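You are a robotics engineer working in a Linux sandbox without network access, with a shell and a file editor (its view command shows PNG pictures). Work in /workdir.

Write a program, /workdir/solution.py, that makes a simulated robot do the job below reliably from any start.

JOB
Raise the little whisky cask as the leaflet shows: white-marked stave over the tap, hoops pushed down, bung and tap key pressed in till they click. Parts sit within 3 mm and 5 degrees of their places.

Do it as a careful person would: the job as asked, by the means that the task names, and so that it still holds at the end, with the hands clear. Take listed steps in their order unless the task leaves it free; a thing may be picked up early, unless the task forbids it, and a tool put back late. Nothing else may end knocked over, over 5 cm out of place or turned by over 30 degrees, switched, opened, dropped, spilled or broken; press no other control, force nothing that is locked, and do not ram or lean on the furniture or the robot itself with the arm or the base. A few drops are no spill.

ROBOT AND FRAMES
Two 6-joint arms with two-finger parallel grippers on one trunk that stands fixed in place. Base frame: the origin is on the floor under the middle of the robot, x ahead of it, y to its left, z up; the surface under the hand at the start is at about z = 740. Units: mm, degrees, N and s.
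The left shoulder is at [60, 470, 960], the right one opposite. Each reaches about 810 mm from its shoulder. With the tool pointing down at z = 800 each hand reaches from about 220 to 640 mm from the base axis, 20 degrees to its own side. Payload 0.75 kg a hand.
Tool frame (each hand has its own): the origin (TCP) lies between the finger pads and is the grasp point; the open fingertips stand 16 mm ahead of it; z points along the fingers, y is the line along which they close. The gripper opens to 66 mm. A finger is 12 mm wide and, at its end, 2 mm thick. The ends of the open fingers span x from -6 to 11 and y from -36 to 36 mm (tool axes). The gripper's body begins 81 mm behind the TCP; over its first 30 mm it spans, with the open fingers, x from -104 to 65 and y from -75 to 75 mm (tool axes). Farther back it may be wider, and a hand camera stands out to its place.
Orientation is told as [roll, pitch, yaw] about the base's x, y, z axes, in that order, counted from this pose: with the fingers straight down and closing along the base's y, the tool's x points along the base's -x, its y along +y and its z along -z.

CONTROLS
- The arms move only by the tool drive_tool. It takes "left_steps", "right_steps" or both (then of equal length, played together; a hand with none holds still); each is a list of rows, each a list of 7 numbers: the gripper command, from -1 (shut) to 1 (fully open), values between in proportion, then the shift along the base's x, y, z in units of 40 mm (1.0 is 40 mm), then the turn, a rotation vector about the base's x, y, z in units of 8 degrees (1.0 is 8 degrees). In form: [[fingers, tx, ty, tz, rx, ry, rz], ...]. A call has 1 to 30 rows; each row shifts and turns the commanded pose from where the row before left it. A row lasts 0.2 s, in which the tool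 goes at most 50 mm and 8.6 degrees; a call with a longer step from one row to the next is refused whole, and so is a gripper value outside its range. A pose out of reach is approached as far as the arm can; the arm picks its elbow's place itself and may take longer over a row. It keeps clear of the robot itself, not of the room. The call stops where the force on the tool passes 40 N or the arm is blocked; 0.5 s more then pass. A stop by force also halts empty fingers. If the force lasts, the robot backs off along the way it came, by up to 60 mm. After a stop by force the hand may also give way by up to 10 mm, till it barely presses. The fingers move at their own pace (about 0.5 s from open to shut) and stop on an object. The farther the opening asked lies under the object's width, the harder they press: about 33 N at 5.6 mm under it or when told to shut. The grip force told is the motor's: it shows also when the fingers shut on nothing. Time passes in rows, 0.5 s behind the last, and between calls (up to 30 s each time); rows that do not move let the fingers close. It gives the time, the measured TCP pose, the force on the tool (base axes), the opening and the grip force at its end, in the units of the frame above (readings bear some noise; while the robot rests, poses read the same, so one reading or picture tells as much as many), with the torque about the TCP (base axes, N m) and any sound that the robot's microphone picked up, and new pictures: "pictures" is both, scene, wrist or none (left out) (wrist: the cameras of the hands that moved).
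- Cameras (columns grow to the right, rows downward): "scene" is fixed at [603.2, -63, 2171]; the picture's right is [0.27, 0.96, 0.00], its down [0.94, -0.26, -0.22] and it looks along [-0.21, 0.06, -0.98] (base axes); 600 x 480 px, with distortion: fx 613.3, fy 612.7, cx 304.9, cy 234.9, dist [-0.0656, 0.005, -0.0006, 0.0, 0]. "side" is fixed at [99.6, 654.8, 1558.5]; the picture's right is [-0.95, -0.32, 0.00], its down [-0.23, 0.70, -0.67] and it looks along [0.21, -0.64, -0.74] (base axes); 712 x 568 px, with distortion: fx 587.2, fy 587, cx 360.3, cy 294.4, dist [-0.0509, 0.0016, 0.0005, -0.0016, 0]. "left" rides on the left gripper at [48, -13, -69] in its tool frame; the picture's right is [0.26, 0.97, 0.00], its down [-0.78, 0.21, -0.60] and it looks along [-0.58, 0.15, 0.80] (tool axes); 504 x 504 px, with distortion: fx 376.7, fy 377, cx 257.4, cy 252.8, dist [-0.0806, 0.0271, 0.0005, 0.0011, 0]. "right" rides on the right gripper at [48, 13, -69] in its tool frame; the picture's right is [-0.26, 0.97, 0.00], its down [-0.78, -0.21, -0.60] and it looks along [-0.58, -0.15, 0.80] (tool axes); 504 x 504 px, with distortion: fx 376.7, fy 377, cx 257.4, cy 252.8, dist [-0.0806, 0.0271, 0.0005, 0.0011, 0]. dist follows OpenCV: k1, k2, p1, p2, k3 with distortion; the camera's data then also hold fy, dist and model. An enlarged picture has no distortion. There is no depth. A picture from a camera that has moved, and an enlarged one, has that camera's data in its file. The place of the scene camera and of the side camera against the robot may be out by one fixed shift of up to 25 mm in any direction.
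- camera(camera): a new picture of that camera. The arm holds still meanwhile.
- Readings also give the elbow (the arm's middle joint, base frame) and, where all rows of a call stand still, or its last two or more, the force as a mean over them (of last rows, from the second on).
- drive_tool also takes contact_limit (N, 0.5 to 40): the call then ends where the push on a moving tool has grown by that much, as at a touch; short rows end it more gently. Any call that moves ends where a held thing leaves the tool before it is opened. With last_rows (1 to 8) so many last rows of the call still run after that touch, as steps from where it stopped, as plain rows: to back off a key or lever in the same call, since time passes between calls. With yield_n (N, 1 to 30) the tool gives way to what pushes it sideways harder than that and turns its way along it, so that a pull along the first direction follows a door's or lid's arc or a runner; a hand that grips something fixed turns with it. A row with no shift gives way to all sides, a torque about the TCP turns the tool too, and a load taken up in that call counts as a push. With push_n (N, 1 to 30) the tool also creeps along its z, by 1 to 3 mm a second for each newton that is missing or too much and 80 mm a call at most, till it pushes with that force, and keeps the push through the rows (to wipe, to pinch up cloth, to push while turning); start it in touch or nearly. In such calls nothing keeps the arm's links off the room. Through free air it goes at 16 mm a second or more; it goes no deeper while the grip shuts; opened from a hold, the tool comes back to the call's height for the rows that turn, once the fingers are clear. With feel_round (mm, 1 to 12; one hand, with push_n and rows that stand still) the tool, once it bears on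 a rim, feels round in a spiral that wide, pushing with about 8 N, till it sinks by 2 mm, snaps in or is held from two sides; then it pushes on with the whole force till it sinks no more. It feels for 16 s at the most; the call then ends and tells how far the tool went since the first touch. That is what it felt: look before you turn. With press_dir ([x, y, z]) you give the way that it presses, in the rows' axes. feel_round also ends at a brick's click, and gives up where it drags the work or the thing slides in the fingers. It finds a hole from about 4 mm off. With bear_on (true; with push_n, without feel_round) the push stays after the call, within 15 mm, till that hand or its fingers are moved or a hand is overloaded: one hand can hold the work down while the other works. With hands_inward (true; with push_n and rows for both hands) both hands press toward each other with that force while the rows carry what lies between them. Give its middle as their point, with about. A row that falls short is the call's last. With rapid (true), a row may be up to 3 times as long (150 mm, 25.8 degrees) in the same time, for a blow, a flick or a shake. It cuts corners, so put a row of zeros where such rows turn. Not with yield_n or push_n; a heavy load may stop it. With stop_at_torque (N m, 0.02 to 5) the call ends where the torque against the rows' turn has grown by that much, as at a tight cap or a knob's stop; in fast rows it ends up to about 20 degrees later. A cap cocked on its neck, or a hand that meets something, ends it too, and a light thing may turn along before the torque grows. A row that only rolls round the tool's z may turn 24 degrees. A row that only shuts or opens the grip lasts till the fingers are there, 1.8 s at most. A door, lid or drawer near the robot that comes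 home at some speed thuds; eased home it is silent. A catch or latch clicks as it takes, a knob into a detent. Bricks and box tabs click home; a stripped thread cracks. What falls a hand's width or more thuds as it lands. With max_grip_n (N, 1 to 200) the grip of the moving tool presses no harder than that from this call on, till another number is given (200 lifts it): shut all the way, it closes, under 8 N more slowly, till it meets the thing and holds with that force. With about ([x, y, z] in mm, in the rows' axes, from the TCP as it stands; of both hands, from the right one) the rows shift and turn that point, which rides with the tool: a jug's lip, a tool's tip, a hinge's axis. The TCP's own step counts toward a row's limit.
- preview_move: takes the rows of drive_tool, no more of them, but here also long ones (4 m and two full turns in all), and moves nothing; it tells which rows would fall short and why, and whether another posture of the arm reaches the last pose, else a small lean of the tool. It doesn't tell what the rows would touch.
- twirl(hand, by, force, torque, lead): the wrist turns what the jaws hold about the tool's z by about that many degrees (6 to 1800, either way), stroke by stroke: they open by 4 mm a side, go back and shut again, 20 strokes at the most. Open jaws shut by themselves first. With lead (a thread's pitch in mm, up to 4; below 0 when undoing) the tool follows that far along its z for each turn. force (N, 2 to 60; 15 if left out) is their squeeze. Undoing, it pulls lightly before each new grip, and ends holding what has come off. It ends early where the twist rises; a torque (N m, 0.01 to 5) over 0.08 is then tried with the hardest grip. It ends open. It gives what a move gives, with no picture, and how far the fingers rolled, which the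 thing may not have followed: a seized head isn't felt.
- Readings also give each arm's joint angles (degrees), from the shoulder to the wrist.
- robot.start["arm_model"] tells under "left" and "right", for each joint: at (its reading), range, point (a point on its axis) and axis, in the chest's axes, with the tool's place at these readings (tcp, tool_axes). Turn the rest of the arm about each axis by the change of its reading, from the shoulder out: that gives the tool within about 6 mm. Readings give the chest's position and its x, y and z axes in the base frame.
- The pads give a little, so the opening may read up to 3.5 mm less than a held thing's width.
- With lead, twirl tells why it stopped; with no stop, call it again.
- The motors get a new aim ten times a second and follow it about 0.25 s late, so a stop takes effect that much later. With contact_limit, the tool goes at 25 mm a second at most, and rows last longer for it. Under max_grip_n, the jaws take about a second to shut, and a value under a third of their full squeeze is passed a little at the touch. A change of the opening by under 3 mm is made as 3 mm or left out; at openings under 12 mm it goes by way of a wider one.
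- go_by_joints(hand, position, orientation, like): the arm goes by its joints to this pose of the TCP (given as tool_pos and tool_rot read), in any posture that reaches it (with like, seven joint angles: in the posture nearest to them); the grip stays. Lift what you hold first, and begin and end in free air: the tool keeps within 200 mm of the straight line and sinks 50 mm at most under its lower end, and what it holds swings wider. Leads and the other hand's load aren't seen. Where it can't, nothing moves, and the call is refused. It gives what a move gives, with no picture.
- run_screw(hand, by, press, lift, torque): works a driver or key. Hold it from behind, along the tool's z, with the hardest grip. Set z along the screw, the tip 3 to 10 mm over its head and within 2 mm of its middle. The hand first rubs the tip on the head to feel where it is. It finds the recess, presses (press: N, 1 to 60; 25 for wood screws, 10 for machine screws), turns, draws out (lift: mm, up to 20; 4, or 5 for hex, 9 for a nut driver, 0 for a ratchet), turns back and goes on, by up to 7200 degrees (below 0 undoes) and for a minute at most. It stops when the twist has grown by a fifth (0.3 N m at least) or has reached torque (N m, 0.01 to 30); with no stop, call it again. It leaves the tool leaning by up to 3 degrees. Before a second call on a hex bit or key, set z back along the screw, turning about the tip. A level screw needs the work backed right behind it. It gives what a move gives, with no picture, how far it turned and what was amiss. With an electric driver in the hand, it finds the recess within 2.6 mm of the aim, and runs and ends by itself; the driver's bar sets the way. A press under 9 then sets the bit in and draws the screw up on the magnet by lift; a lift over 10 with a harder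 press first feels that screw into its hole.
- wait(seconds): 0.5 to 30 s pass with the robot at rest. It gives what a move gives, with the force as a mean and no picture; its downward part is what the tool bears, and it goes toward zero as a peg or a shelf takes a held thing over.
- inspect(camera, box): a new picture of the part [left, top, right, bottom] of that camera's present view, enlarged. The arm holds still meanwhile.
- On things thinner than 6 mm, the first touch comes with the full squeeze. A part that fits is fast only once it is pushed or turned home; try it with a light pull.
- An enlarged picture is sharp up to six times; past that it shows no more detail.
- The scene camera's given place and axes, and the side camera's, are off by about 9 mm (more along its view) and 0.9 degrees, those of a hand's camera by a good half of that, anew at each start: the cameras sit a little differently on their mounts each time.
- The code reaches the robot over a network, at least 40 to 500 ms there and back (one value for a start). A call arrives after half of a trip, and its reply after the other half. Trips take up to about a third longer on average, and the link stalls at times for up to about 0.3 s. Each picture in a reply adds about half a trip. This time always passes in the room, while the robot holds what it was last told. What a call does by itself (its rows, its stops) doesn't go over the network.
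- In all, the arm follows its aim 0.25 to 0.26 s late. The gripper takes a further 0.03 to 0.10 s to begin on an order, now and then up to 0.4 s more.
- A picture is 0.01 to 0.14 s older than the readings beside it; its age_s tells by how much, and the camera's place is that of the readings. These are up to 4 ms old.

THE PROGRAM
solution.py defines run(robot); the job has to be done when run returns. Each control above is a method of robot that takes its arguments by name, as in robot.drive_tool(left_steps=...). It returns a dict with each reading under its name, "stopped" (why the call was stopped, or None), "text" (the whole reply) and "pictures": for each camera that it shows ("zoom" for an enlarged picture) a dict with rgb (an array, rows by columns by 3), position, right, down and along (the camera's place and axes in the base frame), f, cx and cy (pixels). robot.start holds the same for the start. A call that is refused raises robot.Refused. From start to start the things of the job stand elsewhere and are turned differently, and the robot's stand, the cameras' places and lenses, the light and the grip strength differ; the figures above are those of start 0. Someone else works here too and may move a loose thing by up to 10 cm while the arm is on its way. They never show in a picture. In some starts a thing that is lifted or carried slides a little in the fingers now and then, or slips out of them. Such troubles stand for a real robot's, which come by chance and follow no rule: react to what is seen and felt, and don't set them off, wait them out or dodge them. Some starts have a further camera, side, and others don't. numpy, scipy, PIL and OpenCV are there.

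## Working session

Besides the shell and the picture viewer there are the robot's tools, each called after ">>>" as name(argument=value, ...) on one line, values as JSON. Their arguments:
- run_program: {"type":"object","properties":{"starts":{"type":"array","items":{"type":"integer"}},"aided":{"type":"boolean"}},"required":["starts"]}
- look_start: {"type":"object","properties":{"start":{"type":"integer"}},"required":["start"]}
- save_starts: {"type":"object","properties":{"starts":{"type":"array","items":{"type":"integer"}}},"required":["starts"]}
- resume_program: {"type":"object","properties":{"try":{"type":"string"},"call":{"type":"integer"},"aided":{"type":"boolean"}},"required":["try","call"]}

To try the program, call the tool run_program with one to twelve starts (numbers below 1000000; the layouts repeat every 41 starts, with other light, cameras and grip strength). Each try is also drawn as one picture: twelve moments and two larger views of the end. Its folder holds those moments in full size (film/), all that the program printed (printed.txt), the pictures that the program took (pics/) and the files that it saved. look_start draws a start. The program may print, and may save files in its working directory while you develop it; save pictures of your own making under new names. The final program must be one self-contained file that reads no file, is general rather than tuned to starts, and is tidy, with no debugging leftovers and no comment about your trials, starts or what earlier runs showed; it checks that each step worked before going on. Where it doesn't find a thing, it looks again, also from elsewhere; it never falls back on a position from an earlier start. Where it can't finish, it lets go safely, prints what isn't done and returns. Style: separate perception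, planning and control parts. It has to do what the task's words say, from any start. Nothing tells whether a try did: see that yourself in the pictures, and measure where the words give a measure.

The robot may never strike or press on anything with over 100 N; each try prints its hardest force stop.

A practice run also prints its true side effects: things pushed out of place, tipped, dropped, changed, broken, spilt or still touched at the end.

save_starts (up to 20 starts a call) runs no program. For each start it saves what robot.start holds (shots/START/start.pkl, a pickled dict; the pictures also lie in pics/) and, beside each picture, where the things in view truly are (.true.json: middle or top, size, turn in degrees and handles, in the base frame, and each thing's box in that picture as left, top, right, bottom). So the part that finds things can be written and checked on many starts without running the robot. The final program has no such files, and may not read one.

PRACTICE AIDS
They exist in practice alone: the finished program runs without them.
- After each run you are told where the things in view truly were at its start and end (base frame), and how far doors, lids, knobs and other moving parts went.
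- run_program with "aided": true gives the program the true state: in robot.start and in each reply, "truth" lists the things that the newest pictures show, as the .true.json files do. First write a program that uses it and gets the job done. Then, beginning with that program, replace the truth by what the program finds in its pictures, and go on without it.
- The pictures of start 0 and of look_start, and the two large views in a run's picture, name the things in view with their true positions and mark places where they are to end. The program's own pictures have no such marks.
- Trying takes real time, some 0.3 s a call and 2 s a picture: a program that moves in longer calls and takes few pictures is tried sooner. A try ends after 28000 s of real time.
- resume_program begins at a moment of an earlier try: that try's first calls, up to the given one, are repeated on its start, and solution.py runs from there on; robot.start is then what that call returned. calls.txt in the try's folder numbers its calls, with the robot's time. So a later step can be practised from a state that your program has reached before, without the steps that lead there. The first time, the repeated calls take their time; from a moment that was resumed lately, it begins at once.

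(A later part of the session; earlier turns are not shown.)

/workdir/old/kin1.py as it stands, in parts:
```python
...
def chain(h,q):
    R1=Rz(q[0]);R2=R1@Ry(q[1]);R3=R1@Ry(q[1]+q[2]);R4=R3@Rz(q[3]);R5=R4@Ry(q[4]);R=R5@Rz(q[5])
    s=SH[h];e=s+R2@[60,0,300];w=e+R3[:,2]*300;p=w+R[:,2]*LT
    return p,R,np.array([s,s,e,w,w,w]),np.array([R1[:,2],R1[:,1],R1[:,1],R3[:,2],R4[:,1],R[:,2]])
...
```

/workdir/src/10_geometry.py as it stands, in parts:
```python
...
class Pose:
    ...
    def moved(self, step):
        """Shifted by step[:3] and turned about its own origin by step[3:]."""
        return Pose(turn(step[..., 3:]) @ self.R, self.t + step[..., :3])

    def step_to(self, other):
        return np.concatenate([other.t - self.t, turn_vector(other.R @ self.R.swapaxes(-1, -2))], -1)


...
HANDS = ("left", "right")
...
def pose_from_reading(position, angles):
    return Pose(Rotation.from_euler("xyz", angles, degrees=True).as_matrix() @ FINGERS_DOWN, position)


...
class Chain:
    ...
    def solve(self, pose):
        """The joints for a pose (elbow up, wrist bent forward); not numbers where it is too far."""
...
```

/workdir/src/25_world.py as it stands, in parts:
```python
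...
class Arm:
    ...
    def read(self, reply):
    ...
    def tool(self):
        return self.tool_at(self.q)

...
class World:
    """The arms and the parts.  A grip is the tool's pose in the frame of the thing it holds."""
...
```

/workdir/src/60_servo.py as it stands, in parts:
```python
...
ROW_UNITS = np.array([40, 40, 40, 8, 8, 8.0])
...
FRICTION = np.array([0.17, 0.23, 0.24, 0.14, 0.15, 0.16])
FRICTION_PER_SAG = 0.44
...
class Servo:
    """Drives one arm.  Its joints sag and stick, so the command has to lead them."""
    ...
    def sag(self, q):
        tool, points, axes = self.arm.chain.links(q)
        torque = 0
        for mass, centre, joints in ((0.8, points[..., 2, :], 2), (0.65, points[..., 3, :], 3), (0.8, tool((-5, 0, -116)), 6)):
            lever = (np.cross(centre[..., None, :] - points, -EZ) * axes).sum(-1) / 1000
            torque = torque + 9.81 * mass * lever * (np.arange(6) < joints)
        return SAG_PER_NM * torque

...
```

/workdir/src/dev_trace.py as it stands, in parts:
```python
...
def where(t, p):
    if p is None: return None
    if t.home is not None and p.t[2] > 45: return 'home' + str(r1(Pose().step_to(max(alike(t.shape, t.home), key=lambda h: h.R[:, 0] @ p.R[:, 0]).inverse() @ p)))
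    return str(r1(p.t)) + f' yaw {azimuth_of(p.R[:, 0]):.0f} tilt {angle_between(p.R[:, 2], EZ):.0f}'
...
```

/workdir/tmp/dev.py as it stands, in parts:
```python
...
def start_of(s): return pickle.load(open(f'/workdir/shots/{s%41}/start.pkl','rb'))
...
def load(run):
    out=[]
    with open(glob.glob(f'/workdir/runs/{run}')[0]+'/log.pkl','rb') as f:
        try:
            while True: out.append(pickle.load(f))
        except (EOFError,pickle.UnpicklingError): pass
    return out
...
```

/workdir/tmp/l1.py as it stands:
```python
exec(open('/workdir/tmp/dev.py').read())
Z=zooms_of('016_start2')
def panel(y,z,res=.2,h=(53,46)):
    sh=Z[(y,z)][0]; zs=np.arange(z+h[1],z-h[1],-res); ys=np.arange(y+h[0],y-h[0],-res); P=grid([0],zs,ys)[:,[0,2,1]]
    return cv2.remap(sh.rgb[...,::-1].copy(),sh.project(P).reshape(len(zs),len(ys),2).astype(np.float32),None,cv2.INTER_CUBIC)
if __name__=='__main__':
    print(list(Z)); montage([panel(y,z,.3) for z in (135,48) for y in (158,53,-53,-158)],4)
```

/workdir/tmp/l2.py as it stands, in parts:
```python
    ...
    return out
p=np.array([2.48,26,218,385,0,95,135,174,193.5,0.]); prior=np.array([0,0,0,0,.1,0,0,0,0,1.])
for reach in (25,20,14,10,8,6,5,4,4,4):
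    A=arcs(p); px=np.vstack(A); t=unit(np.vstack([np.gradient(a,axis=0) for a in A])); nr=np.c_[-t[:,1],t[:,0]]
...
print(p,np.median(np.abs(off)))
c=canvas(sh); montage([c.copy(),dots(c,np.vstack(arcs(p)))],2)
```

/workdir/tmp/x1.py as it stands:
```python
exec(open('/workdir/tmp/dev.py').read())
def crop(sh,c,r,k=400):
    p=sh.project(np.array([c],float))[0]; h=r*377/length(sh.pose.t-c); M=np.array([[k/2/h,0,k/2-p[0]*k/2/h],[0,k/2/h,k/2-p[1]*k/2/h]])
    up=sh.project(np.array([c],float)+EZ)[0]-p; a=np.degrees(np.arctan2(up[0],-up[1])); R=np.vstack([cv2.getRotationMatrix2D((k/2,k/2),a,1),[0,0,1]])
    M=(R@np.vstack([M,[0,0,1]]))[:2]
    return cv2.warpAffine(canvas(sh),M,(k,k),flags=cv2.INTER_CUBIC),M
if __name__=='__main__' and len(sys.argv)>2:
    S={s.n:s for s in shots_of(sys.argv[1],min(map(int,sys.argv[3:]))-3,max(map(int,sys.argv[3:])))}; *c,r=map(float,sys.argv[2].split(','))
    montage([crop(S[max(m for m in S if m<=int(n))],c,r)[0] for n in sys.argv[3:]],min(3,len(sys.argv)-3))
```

View /workdir/tmp/a.png

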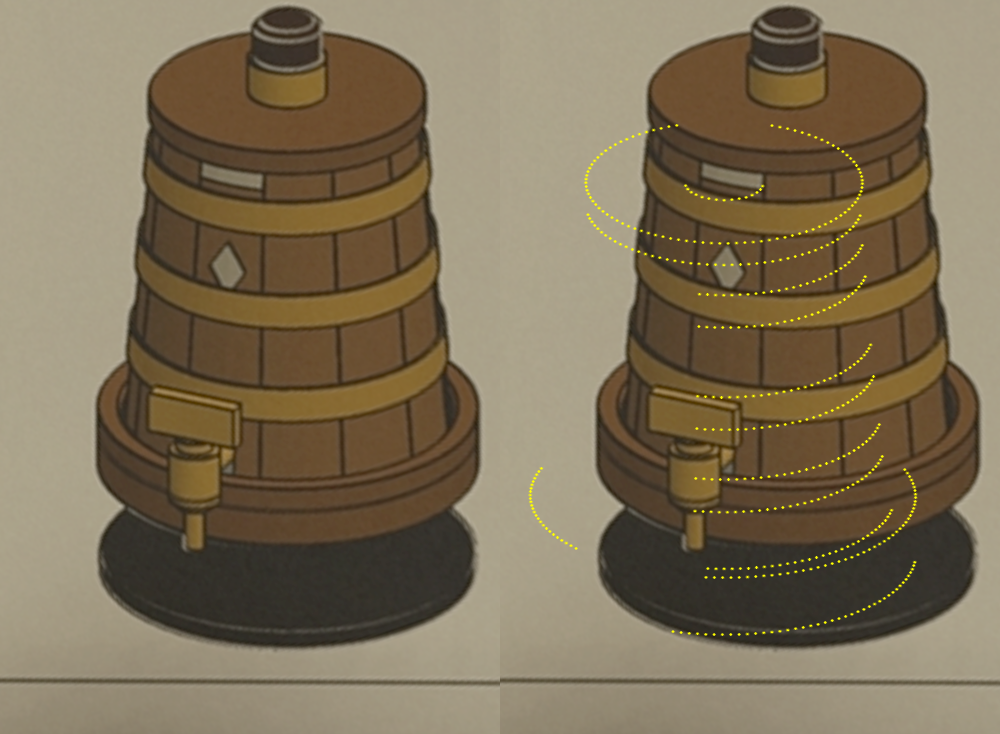

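```bash
cd /workdir; sed -i 's/2.48,26,218,385/2.48,26,288,320/; s/(25,20,14,10,8,6,5,4,4,4)/(12,10,8,6,5,4,4,4)/; s/montage(\[c.copy(),dots(c,np.vstack(arcs(p)))\],2)/montage([dots(c,np.vstack(arcs(p)))[:600,80:]],1)/' tmp/l2.py; python3 tmp/l2.py; sed -n '/^ 445/,/^ 488/p' runs/015_start7/log.txt | cut -c1-120
```

```text
[  2.49  25.03 288.35 315.25   0.23  90.3  129.55 168.51 190.66   2.62] 1.0
 445  967.0   look right True miss 0.4 doubt 0.4
 445  967.0  in_fingers 2 sup 0.89 n 70 c 1.00 [1.0, 0.7, 0.3, 0.3, -1.4, -0.5] TRUE-seen [-0.1, 0.9, -0.2] tilt 3
 446  969.4    line left err [1.9, -1.9, 0.8] F [-5.2, 7.8, -1.6] w 7.8
 450  974.8    settle err [0.4, 0.1, -0.1, 0.1, 0.0, -0.0]
 451  976.4    line left err [1.8, -0.5, 10.8] F [-2.0, 2.2, -2.5] w 7.8
 455  981.7    settle err [-0.2, -0.3, -2.3, 0.2, 0.0, -0.0]
 456  983.2    line left err [-1.9, -0.8, -0.6] F [-1.8, 1.7, -2.2] w 7.8
 457  985.2    line left err [0.3, -2.4, 6.7] F [3.5, -5.0, 1.1] w 7.8
 457  985.2  lowered False [2.5, -2.2, 5.3, 0.7, -2.0, 0.0]
 458  986.7    line left err [1.4, -0.9, 4.8] F [-1.6, 2.5, -3.3] w 7.8
 459  988.3    line left err [1.3, -1.3, 2.5] F [6.3, -8.4, 2.3] w 7.8
 460  988.3   look left True miss 0.4 doubt 0.2
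 461  991.8    travel right 1 err [0.6, -0.8, 0.5] q [87, 17, 113, -78, 66, 73]
 462  991.8   look right True miss 0.2 doubt 0.4
 462  991.8  in_fingers 2 sup 0.88 n 66 c 1.00 [-0.9, -1.1, 0.3, -0.3, 0.3, -0.2] TRUE-seen [1.0, 0.6, -1.1] tilt 3
 463  994.2    line left err [1.1, -1.3, 3.1] F [0.4, -1.8, -0.4] w 7.8
 466  998.2    settle err [-0.3, -0.1, -3.1, 0.4, 0.3, -0.1]
 467 1000.4    line left err [0.1, -0.6, 4.5] F [-2.5, 2.9, -1.3] w 7.8
 471 1005.9    settle err [-1.7, -1.8, 0.8, -0.2, 0.3, -0.4]
 472 1007.5    line left err [-0.7, -1.6, 7.3] F [0.7, -2.7, -0.6] w 7.8
 472 1007.5  lowered False [2.5, -0.7, 27.0, 0.5, -1.7, -0.4]
 473 1009.0    line left err [2.4, -1.5, 8.5] F [4.0, -5.4, 1.3] w 7.8
 474 1010.5    line left err [0.1, -0.6, -1.8] F [-0.8, 0.5, -2.9] w 7.8
 475 1010.5   look left True miss 0.2 doubt 0.2
 476 1013.0    travel right 1 err [0.7, -0.4, 0.0] q [88, 18, 113, -78, 66, 74]
 477 1013.0   look right True miss 0.4 doubt 0.4
 477 1013.0  in_fingers 2 sup 0.91 n 66 c 1.00 [0.6, 0.2, -0.4, 0.1, -0.2, -0.2] TRUE-seen [0.8, 0.7, -0.7] tilt 3
 478 1015.4    line left err [1.7, -0.1, 0.8] F [-0.9, 2.1, -3.0] w 7.8
 480 1018.1    settle err [0.7, -1.0, 1.0, -0.0, -0.1, 0.1]
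 481 1019.7    line left err [1.2, -0.2, 4.6] F [-1.0, 0.4, -0.2] w 7.8
 485 1025.0    settle err [-0.3, 0.5, 0.1, 0.1, -0.0, -0.1]
 486 1026.6    line left err [-2.9, -2.1, -0.1] F [-1.7, 0.8, 0.4] w 7.8
 487 1028.5    line left err [-0.8, -3.4, 3.5] F [4.3, -8.4, 1.0] w 7.8
 488 1030.0    line left err [-0.5, -2.6, 6.9] F [1.8, -4.3, 1.4] w 7.8
```

View /workdir/tmp/a.png

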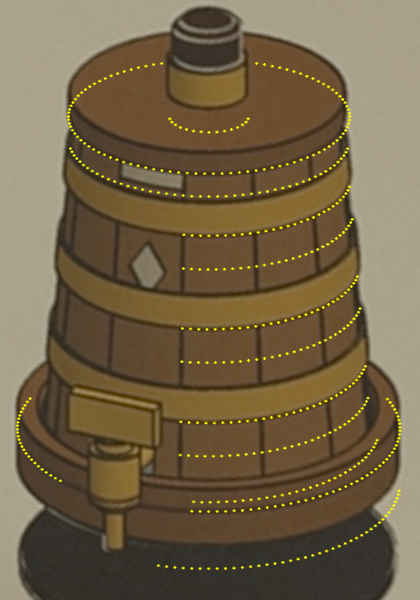

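```bash
cd /workdir; sed -i 's/2.48,26,288,320/2.49,25,288,292/; s/(12,10,8,6,5,4,4,4)/(9,7,6,5,4,4,4)/' tmp/l2.py; python3 tmp/l2.py; python3 tmp/x1.py 015_start7 -45,-30,140,110 445 477 506; mv tmp/a.png tmp/b.png; python3 tmp/l2.py >/dev/null; python3 -c "
import cv2,numpy as np
a=cv2.imread('/workdir/tmp/a.png'); b=cv2.imread('/workdir/tmp/b.png')[:,:800]; b=cv2.resize(b,(1200,600))[:,150:1050]; cv2.imwrite('/workdir/tmp/a.png',np.hstack([a,b]))"
```

```text
[  2.47  25.78 287.59 294.16   0.24  96.34 136.49 176.58 194.66   0.41] 0.5
```

View /workdir/tmp/a.png

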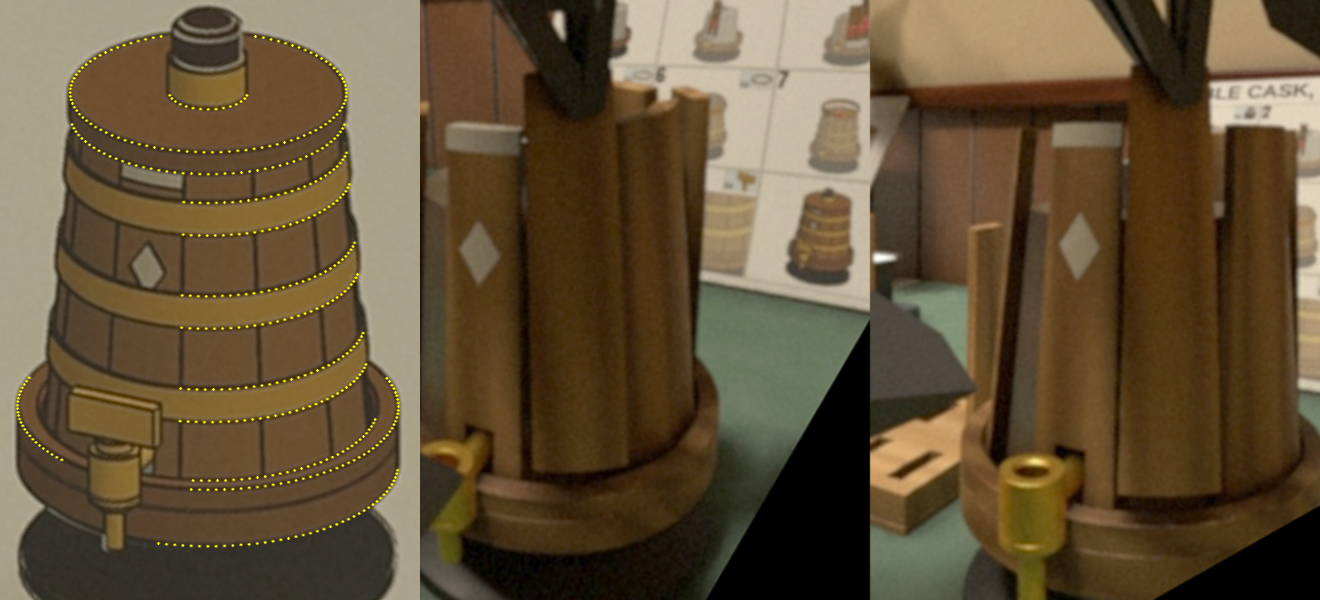

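```bash
cd /workdir
cat > tmp/y1.py <<'E'
exec(open('/workdir/tmp/dev.py').read())
def history(run):
    L=[(n,d) for k,n,d in load(run) if k=='call']; w=World(start_of(int(run.split('start')[1].split('_')[0]))); cmd={}; H={h:[] for h in HANDS}
    for n,d in L:
        a=d['args']
        if 'left_tool_pos' not in d['reply']: continue
        for arm in w.arms:
            h=arm.hand; q0=arm.q; arm.read(d['reply'])
            if d['name']=='go_by_joints' and a['hand']==h: cmd[h]=pose_from_reading(a['position'],a['orientation'])
            if h+'_steps' in a and h in cmd:
                C=[]
                for row in a[h+'_steps']: cmd[h]=cmd[h].moved(np.array(row[1:])*ROW_UNITS); C.append(arm.chain.solve(cmd[h]))
                H[h].append(dict(n=n,C=np.array(C),q0=q0,q=arm.q,sag=Servo(None,w,arm).sag(arm.q),F=d['reply'][h+'_ft_force'],M=d['reply'][h+'_moment'],arm=arm,w=arm.width))
    return H
if __name__=='__main__':
    for run in ('015_start7','015_start0','015_start14'):
        H=history(run)
        for h in HANDS:
            R=H[h]; lead=np.array([r['C'][-1]-r['q']+r['sag'] for r in R]); dq=np.array([r['q']-r['q0'] for r in R]); sag=np.array([r['sag'] for r in R])
            mono=np.array([(np.abs(np.diff(r['C'],axis=0)).sum(0)-np.abs(r['C'][-1]-r['C'][0])<.01) for r in R])
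            out=[]
            for j in range(6):
                m=(np.abs(dq[:,j])>.4)&mono[:,j]; f=(FRICTION[j]+FRICTION_PER_SAG*np.abs(sag[m,j]))*np.sign(dq[m,j]); A=np.c_[f,sag[m,j],np.ones(m.sum())]; W=np.ones(m.sum())
                for _ in range(5): x=np.linalg.solve(A.T*W@A+np.diag([0,.3,.01]),A.T*W@lead[m,j]); e=lead[m,j]-A@x; W=1/(1+(e/.2)**2)
                out.append(f'{x[0]:.2f} {x[1]:+.2f} {x[2]:+.2f} ({1.48*np.median(np.abs(e)):.2f}/{1.48*np.median(np.abs(lead[m,j]-f)):.2f})')
            print(run[4:],h[0],' | '.join(out))
        if run.endswith('7'):
            for r in H['left']:
                if 446<=r['n']<=457 or 466<=r['n']<=472: print(r['n'],'lead',r['C'][-1]-r['q']+r['sag'],'dq',r['q']-r['q0'],r['F'])
            print(FRICTION+FRICTION_PER_SAG*np.abs([r for r in H['left'] if r['n']==450][0]['sag']))
E
timeout 250 python3 tmp/y1.py
```

```text
start7 l 0.80 +0.00 -0.01 (0.16/0.15) | 1.21 -0.66 +0.15 (0.42/0.99) | 0.93 +0.42 +1.20 (1.07/2.06) | 0.65 -0.97 +0.04 (0.36/0.40) | 0.58 -0.27 -0.46 (0.55/0.75) | 0.91 +0.04 -0.19 (0.51/0.53)
start7 r 0.78 +0.00 -0.03 (0.14/0.14) | 1.05 +0.02 +0.08 (0.18/0.24) | 0.91 +0.08 -0.09 (0.28/0.31) | 0.83 -0.08 +0.07 (0.22/0.24) | 0.82 -0.24 -0.01 (0.25/0.23) | 0.97 -0.05 -0.17 (0.25/0.35)
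446 lead [-0.23  0.14  0.89  0.19 -0.25 -0.58] dq [ 0.03  1.92 -3.89 -0.01  3.09 -0.12] [-5.2, 7.8, -1.6]
447 lead [-0.26 -1.55  2.43  0.19 -1.4  -0.31] dq [-0.02  0.01 -0.2   0.01  1.13 -0.59] [3.2, -3.4, -0.1]
448 lead [-0.28 -1.76  2.4   0.12 -1.32 -0.22] dq [-0.01  0.04  0.49  0.11 -1.14  0.28] [6.5, -8.6, 1.5]
449 lead [-0.31 -1.66  1.38  0.1  -0.54 -0.62] dq [ 0.   -0.47  1.42 -0.04 -0.84  0.02] [6.1, -10.0, 2.4]
450 lead [-0.33 -1.86  1.16  0.05 -0.64 -0.59] dq [-0.01 -0.07 -0.72  0.01  0.67 -0.12] [-0.3, -0.1, -3.5]
451 lead [-0.06 -1.19  1.75 -0.06 -1.07 -0.18] dq [ 1.18 -0.11 -1.68 -0.5   1.    1.19] [-2.0, 2.2, -2.5]
452 lead [-0.11 -0.25  2.32  0.05 -1.13 -0.28] dq [-0.    0.67  0.58 -0.06 -0.52  0.03] [-1.3, 2.7, 0.0]
453 lead [-0.31 -1.87  2.52  0.36 -1.3  -0.48] dq [-0.2   0.03  0.18  0.06  0.07 -0.2 ] [6.3, -8.5, 1.9]
454 lead [-0.26 -2.13  2.66  0.44 -1.5  -0.42] dq [-0.01  0.02  0.13  0.01  0.02 -0.05] [6.4, -9.3, 1.1]
455 lead [-0.2  -2.06  2.18  0.3  -1.08 -0.39] dq [-0.01 -0.33  0.68  0.22 -0.63  0.02] [6.6, -9.4, 1.1]
456 lead [ 0.35 -1.3   1.24 -0.21 -0.69  0.19] dq [ 0.33 -0.12  0.13 -0.07 -0.04  0.41] [-1.8, 1.7, -2.2]
457 lead [ 0.25 -1.27  2.47 -0.14 -1.39  0.32] dq [-0.05  0.15  2.47 -0.2  -3.14  0.12] [3.5, -5.0, 1.1]
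466 lead [-0.32 -2.29  2.26 -0.15 -1.28 -0.  ] dq [-0.07 -0.04 -0.25 -0.13  0.28  0.22] [4.8, -6.8, -0.1]
467 lead [-0.01 -1.43  2.19  0.19 -1.35 -0.05] dq [ 1.17 -0.15 -1.04 -0.69  0.65  1.23] [-2.5, 2.9, -1.3]
468 lead [-0.1  -0.37  1.97  0.43 -1.08 -0.38] dq [ 0.02  0.45  0.64  0.28 -0.63 -0.06] [-3.4, 7.2, -1.9]
469 lead [-0.33 -2.26  2.3   0.16 -1.27 -0.28] dq [-0.15  0.13 -0.2   0.32  0.17 -0.17] [2.6, -1.7, -3.0]
470 lead [-0.26 -2.56  2.54 -0.27 -1.41 -0.16] dq [-0.05 -0.11 -0.05  0.02  0.06 -0.08] [3.7, -4.0, -1.1]
471 lead [-0.21 -2.54  2.68  0.28 -1.51 -0.2 ] dq [ 0.01 -0.34  0.07 -0.72 -0.02  0.4 ] [4.9, -6.8, -1.2]
472 lead [ 0.1  -1.6   2.66  0.51 -1.68 -0.16] dq [ 0.58 -0.08 -0.79 -0.09  0.53  0.57] [0.7, -2.7, -0.6]
[0.17 0.82 0.46 0.15 0.21 0.16]
start0 l 0.57 +0.00 +0.17 (0.19/0.28) | 1.08 +0.29 -0.30 (0.23/0.26) | 0.95 -0.34 +0.08 (0.36/0.37) | 0.73 -0.13 -0.03 (0.18/0.20) | 0.73 -0.02 +0.15 (0.30/0.35) | 0.58 -0.03 +0.22 (0.29/0.40)
start0 r 1.07 +0.00 +0.06 (0.10/0.12) | 1.15 +0.06 -0.16 (0.15/0.22) | 0.90 +0.34 +0.02 (0.28/0.31) | 0.82 -0.29 +0.04 (0.17/0.21) | 0.82 +0.03 -0.06 (0.29/0.29) | 0.83 -0.04 +0.10 (0.27/0.30)
start14 l 0.71 +0.00 -0.10 (0.17/0.22) | 1.11 +0.21 -0.12 (0.35/0.35) | 0.70 -0.31 -0.04 (0.61/0.58) | 0.71 +0.28 +0.09 (0.25/0.29) | 0.71 +0.51 +0.07 (0.46/0.44) | 0.77 +0.02 -0.02 (0.25/0.26)
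start14 r 0.55 +0.00 +0.06 (0.14/0.16) | 1.10 +0.14 -0.20 (0.19/0.21) | 0.68 +0.06 +0.52 (0.35/0.75) | 0.88 -0.81 -0.00 (0.31/0.37) | 0.69 -0.22 -0.20 (0.26/0.41) | 1.28 -0.02 +0.15 (0.46/0.51)
```

```bash
cd /workdir; cat > tmp/y2.py <<'E'
exec(open('/workdir/tmp/y1.py').read().split("if __name__")[0])
ALL=[]
for run in sys.argv[1:]:
    H=history(run)
    for h in HANDS:
        R=H[h]
        if len(R)<60: continue
        lead=np.array([r['C'][-1]-r['q']+r['sag'] for r in R]); dq=np.array([r['q']-r['q0'] for r in R]); sag=np.array([r['sag'] for r in R])
        F=(FRICTION+FRICTION_PER_SAG*np.abs(sag))*np.sign(dq); size=np.abs(dq).max(1); out=[]
        for j in range(6):
            mv=(np.abs(dq[:,j])>.15)&(size<15); m=mv[1:]&mv[:-1]; dl=np.diff(lead[:,j]); df=np.diff(F[:,j]); rev=m&(F[1:,j]*F[:-1,j]<0); same=m&~rev
            out.append(f'{np.median(dl[rev]/df[rev]):.2f}[{rev.sum()}] {1.48*np.median(np.abs(dl[same])):.2f}')
        print(run[4:],h[0],' | '.join(out))
        for k in range(1,len(R)):
            dc=np.abs(R[k]['C'][-1]-R[k-1]['C'][-1]).max()
            ALL.append((dc,len(R[k]['C']),size[k],lead[k,2]-lead[k-1,2] if dq[k,2]*dq[k-1,2]>0 and min(abs(dq[k,2]),abs(dq[k-1,2]))>.1 and size[k-1]<15 else np.nan))
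A=np.array(ALL)
for lo,hi in ((0,.001),(.001,.5),(.5,1),(1,2),(2,4),(4,8),(8,16)):
    m=(A[:,0]>=lo)&(A[:,0]<hi); print(lo,hi,m.sum(),'moved',np.median(A[m,2]).round(2),'J3 scatter',(1.48*np.nanmedian(np.abs(A[m,3]))).round(2),np.isfinite(A[m,3]).sum())
E
timeout 250 python3 tmp/y2.py 015_start7 015_start0 015_start14 014_start1 014_start3 014_start4 2>&1 | grep -v Warn; grep -n -B2 -A28 "def lower\|def seat" old/src_ctx3/6*.py old/src_ctx3/7*.py | cut -d- -f3- | head -70
```

```text
start7 l 0.60[27] 0.24 | 1.08[32] 0.26 | 0.32[63] 0.58 | 0.44[36] 0.33 | -0.05[57] 0.34 | 0.47[62] 0.32
start7 r 0.75[9] 0.36 | 0.93[10] 0.22 | 0.67[17] 0.44 | 0.56[15] 0.38 | 0.52[15] 0.31 | 0.23[19] 0.45
start0 l 0.49[29] 0.18 | 1.00[21] 0.23 | 0.76[64] 0.41 | 0.36[31] 0.29 | 0.56[51] 0.43 | 0.48[62] 0.35
start0 r 0.48[6] 0.14 | 0.91[3] 0.21 | 0.71[23] 0.32 | 0.62[9] 0.24 | 0.48[24] 0.31 | -0.18[29] 0.39
start14 l 0.64[24] 0.22 | 1.00[23] 0.25 | 0.81[85] 0.42 | 0.09[44] 0.28 | 0.46[81] 0.40 | 0.50[68] 0.28
start14 r 0.50[2] 0.19 | 1.05[2] 0.22 | 0.48[7] 0.47 | 0.31[7] 0.35 | 0.43[3] 0.44 | -0.23[8] 0.29
start1 l 0.70[11] 0.32 | 1.00[15] 0.27 | 0.67[30] 0.42 | 0.46[22] 0.37 | 0.17[31] 0.35 | 0.49[30] 0.30
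start3 l -0.11[3] 0.15 | 1.00[17] 0.29 | 0.88[21] 0.41 | 0.48[13] 0.29 | 0.17[36] 0.40 | 0.01[32] 0.32
start4 l 0.74[24] 0.27 | 0.97[18] 0.29 | 0.61[49] 0.37 | 0.49[14] 0.30 | 0.10[53] 0.37 | 0.15[44] 0.29
0 0.001 454 moved 0.25 J3 scatter 0.45 119
0.001 0.5 265 moved 0.33 J3 scatter 0.3 80
0.5 1 305 moved 0.52 J3 scatter 0.26 85
1 2 305 moved 0.76 J3 scatter 0.38 87
2 4 248 moved 2.52 J3 scatter 0.51 104
4 8 355 moved 4.97 J3 scatter 0.44 86
8 16 159 moved 9.48 J3 scatter 0.39 14
```

```bash
cd /workdir; cat > tmp/y3.py <<'E'
exec(open('/workdir/tmp/y1.py').read().split("if __name__")[0])
np.set_printoptions(precision=1)
for run,h in (('015_start7','left'),('015_start14','left'),('015_start0','left'),('015_start14','right')):
    R=history(run)[h]; way=np.zeros(6); D=[]
    for r in R:
        dq=r['q']-r['q0']; way=np.where(np.abs(dq)>.1,np.sign(dq),way); f=(FRICTION+FRICTION_PER_SAG*np.abs(r['sag']))*way*np.array([.65,1.05,.8,.6,.6,.6])
        ch=r['arm'].chain; D.append(ch.tool(r['C'][-1]).step_to(ch.tool(r['q']-r['sag']+f)))
    D=np.array(D); print(run,h,len(D))
    if run[-1]=='7':
        for k in range(0,len(D),25): print(R[k]['n'],np.median(D[k:k+25],0),end='; ')
        print()
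    for lag in (1,2,4,8,16,64): print('  lag',lag,(1.48*np.median(np.abs(D[lag:]-D[:-lag]),0)).round(2).tolist())
    Z=np.array([R[k]['arm'].chain.tool(R[k]['q0']).step_to(R[k]['arm'].chain.tool(R[k]['q'])) for k in range(1,len(R)) if np.abs(R[k]['C']-R[k-1]['C'][-1]).max()<1e-3 and R[k]['w']>60])
    print('  rest',len(Z),(1.48*np.median(np.abs(Z),0)).round(2).tolist())
E
timeout 250 python3 tmp/y3.py
```

```text
015_start7 left 339
2 [ 0.2 -0.7  0.1  0.  -0.  -0.1]; 104 [-0.  -1.3 -0.1  0.1 -0.1 -0.1]; 139 [ 0.7 -1.4 -0.6  0.1  0.1 -0.1]; 198 [ 1.3 -2.1 -0.1  0.   0.2 -0.2]; 251 [ 1.7 -1.6  0.6  0.3 -0.  -0.2]; 284 [ 2.4 -1.8 -1.4  0.5 -0.1 -0.1]; 314 [ 2.  -1.4  0.7  0.2 -0.1 -0. ]; 349 [ 1.9 -2.2 -0.8  0.3  0.1 -0.2]; 382 [ 2.2 -2.7 -0.9  0.2  0.2 -0.2]; 414 [ 1.7 -1.5 -1.9  0.2  0.3 -0.2]; 451 [ 2.2 -1.6  0.3  0.1  0.  -0.1]; 482 [ 2.3 -2.4  2.2 -0.2  0.1 -0.1]; 513 [ 3.  -1.7 -0.3 -0.2  0.1 -0.1]; 562 [ 3.5 -1.8  0.1  0.1 -0.1  0. ]; 
  lag 1 [1.17, 1.09, 2.22, 0.34, 0.33, 0.21]
  lag 2 [1.38, 1.41, 3.8, 0.47, 0.41, 0.26]
  lag 4 [1.49, 1.57, 4.59, 0.52, 0.47, 0.25]
  lag 8 [1.57, 1.63, 4.47, 0.53, 0.52, 0.24]
  lag 16 [1.65, 1.57, 4.78, 0.59, 0.51, 0.25]
  lag 64 [1.8, 1.9, 5.05, 0.62, 0.58, 0.28]
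  rest 9 [0.38, 0.67, 1.34, 0.18, 0.11, 0.17]
015_start14 left 676
  lag 1 [0.98, 1.13, 2.04, 0.35, 0.37, 0.22]
  lag 2 [1.3, 1.38, 3.28, 0.51, 0.55, 0.27]
  lag 4 [1.65, 1.64, 3.79, 0.6, 0.68, 0.3]
  lag 8 [1.58, 1.77, 4.47, 0.67, 0.68, 0.33]
  lag 16 [1.59, 1.74, 3.49, 0.62, 0.62, 0.32]
  lag 64 [1.71, 1.87, 3.77, 0.71, 0.75, 0.35]
  rest 40 [0.35, 0.32, 0.5, 0.1, 0.13, 0.08]
015_start0 left 498
  lag 1 [1.01, 0.88, 1.38, 0.25, 0.23, 0.21]
  lag 2 [1.5, 1.17, 2.21, 0.38, 0.38, 0.28]
  lag 4 [1.59, 1.39, 2.69, 0.45, 0.42, 0.26]
  lag 8 [1.71, 1.52, 3.0, 0.49, 0.45, 0.27]
  lag 16 [1.54, 1.44, 2.7, 0.43, 0.47, 0.3]
  lag 64 [1.65, 1.58, 2.91, 0.5, 0.44, 0.31]
  rest 39 [0.09, 0.04, 0.18, 0.04, 0.03, 0.02]
015_start14 right 108
  lag 1 [1.22, 1.02, 1.64, 0.25, 0.33, 0.19]
  lag 2 [1.21, 1.32, 1.93, 0.34, 0.35, 0.2]
  lag 4 [1.28, 1.49, 1.63, 0.36, 0.34, 0.24]
  lag 8 [0.97, 1.41, 2.35, 0.44, 0.38, 0.22]
  lag 16 [1.33, 1.62, 2.99, 0.4, 0.4, 0.2]
  lag 64 [1.45, 1.56, 3.04, 0.35, 0.41, 0.31]
  rest 2 [1.48, 0.68, 1.43, 0.37, 0.44, 0.08]
```

```bash
cd /workdir; ls; ls src tmp | head -100; wc -l src/*
```

```text
__pycache__
build.sh
old
pics
runs
shots
solution.py
src
start0
tmp
src:
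10_geometry.py
20_shapes.py
25_world.py
30_pictures.py
35_calibration.py
40_things.py
50_paths.py
55_routes.py
57_views.py
60_servo.py
65_hands.py
67_lookout.py
70_job.py
dev_trace.py

tmp:
a.png
b.png
ba.py
ba2.py
ba3.py
c.png
c1.pkl
c1.py
c2.py
c3.py
c5.py
ck_test.py
dev.py
ed.py
f1.py
f2.py
f3.py
f4.py
f5.py
fing.pkl
g.pkl
g1.py
g2.pkl
grid.py
k1.py
k2.py
k3.py
k4.py
k5.py
k6.py
k7.py
k8.py
l1.py
l2.py
log.pkl
m0.png
m12.png
m18.png
m2.py
m24.png
m30.png
m36.png
m6.png
marked.pkl
mock.py
mock0.py
model0.py
mont.py
nom.pkl
o00.png
o01.png
o02.png
o03.png
o04.png
o05.png
o06.png
o07.png
o08.png
o09.png
o1.py
o10.png
o11.png
o2.py
p1.py
p2.py
p3.py
p4.py
poses.pkl
prev.txt
r1.py
r2.py
r3.py
r4.py
r5.py
r6.py
s1.py
s2.py
s3.py
tr.py
tri.py
u1.py
u2.py
u3.py
   209 src/10_geometry.py
   289 src/20_shapes.py
   163 src/25_world.py
   298 src/30_pictures.py
   109 src/35_calibration.py
   185 src/40_things.py
    96 src/50_paths.py
   228 src/55_routes.py
    55 src/57_views.py
   147 src/60_servo.py
   197 src/65_hands.py
   122 src/67_lookout.py
   191 src/70_job.py
   122 src/dev_trace.py
  2411 total
```

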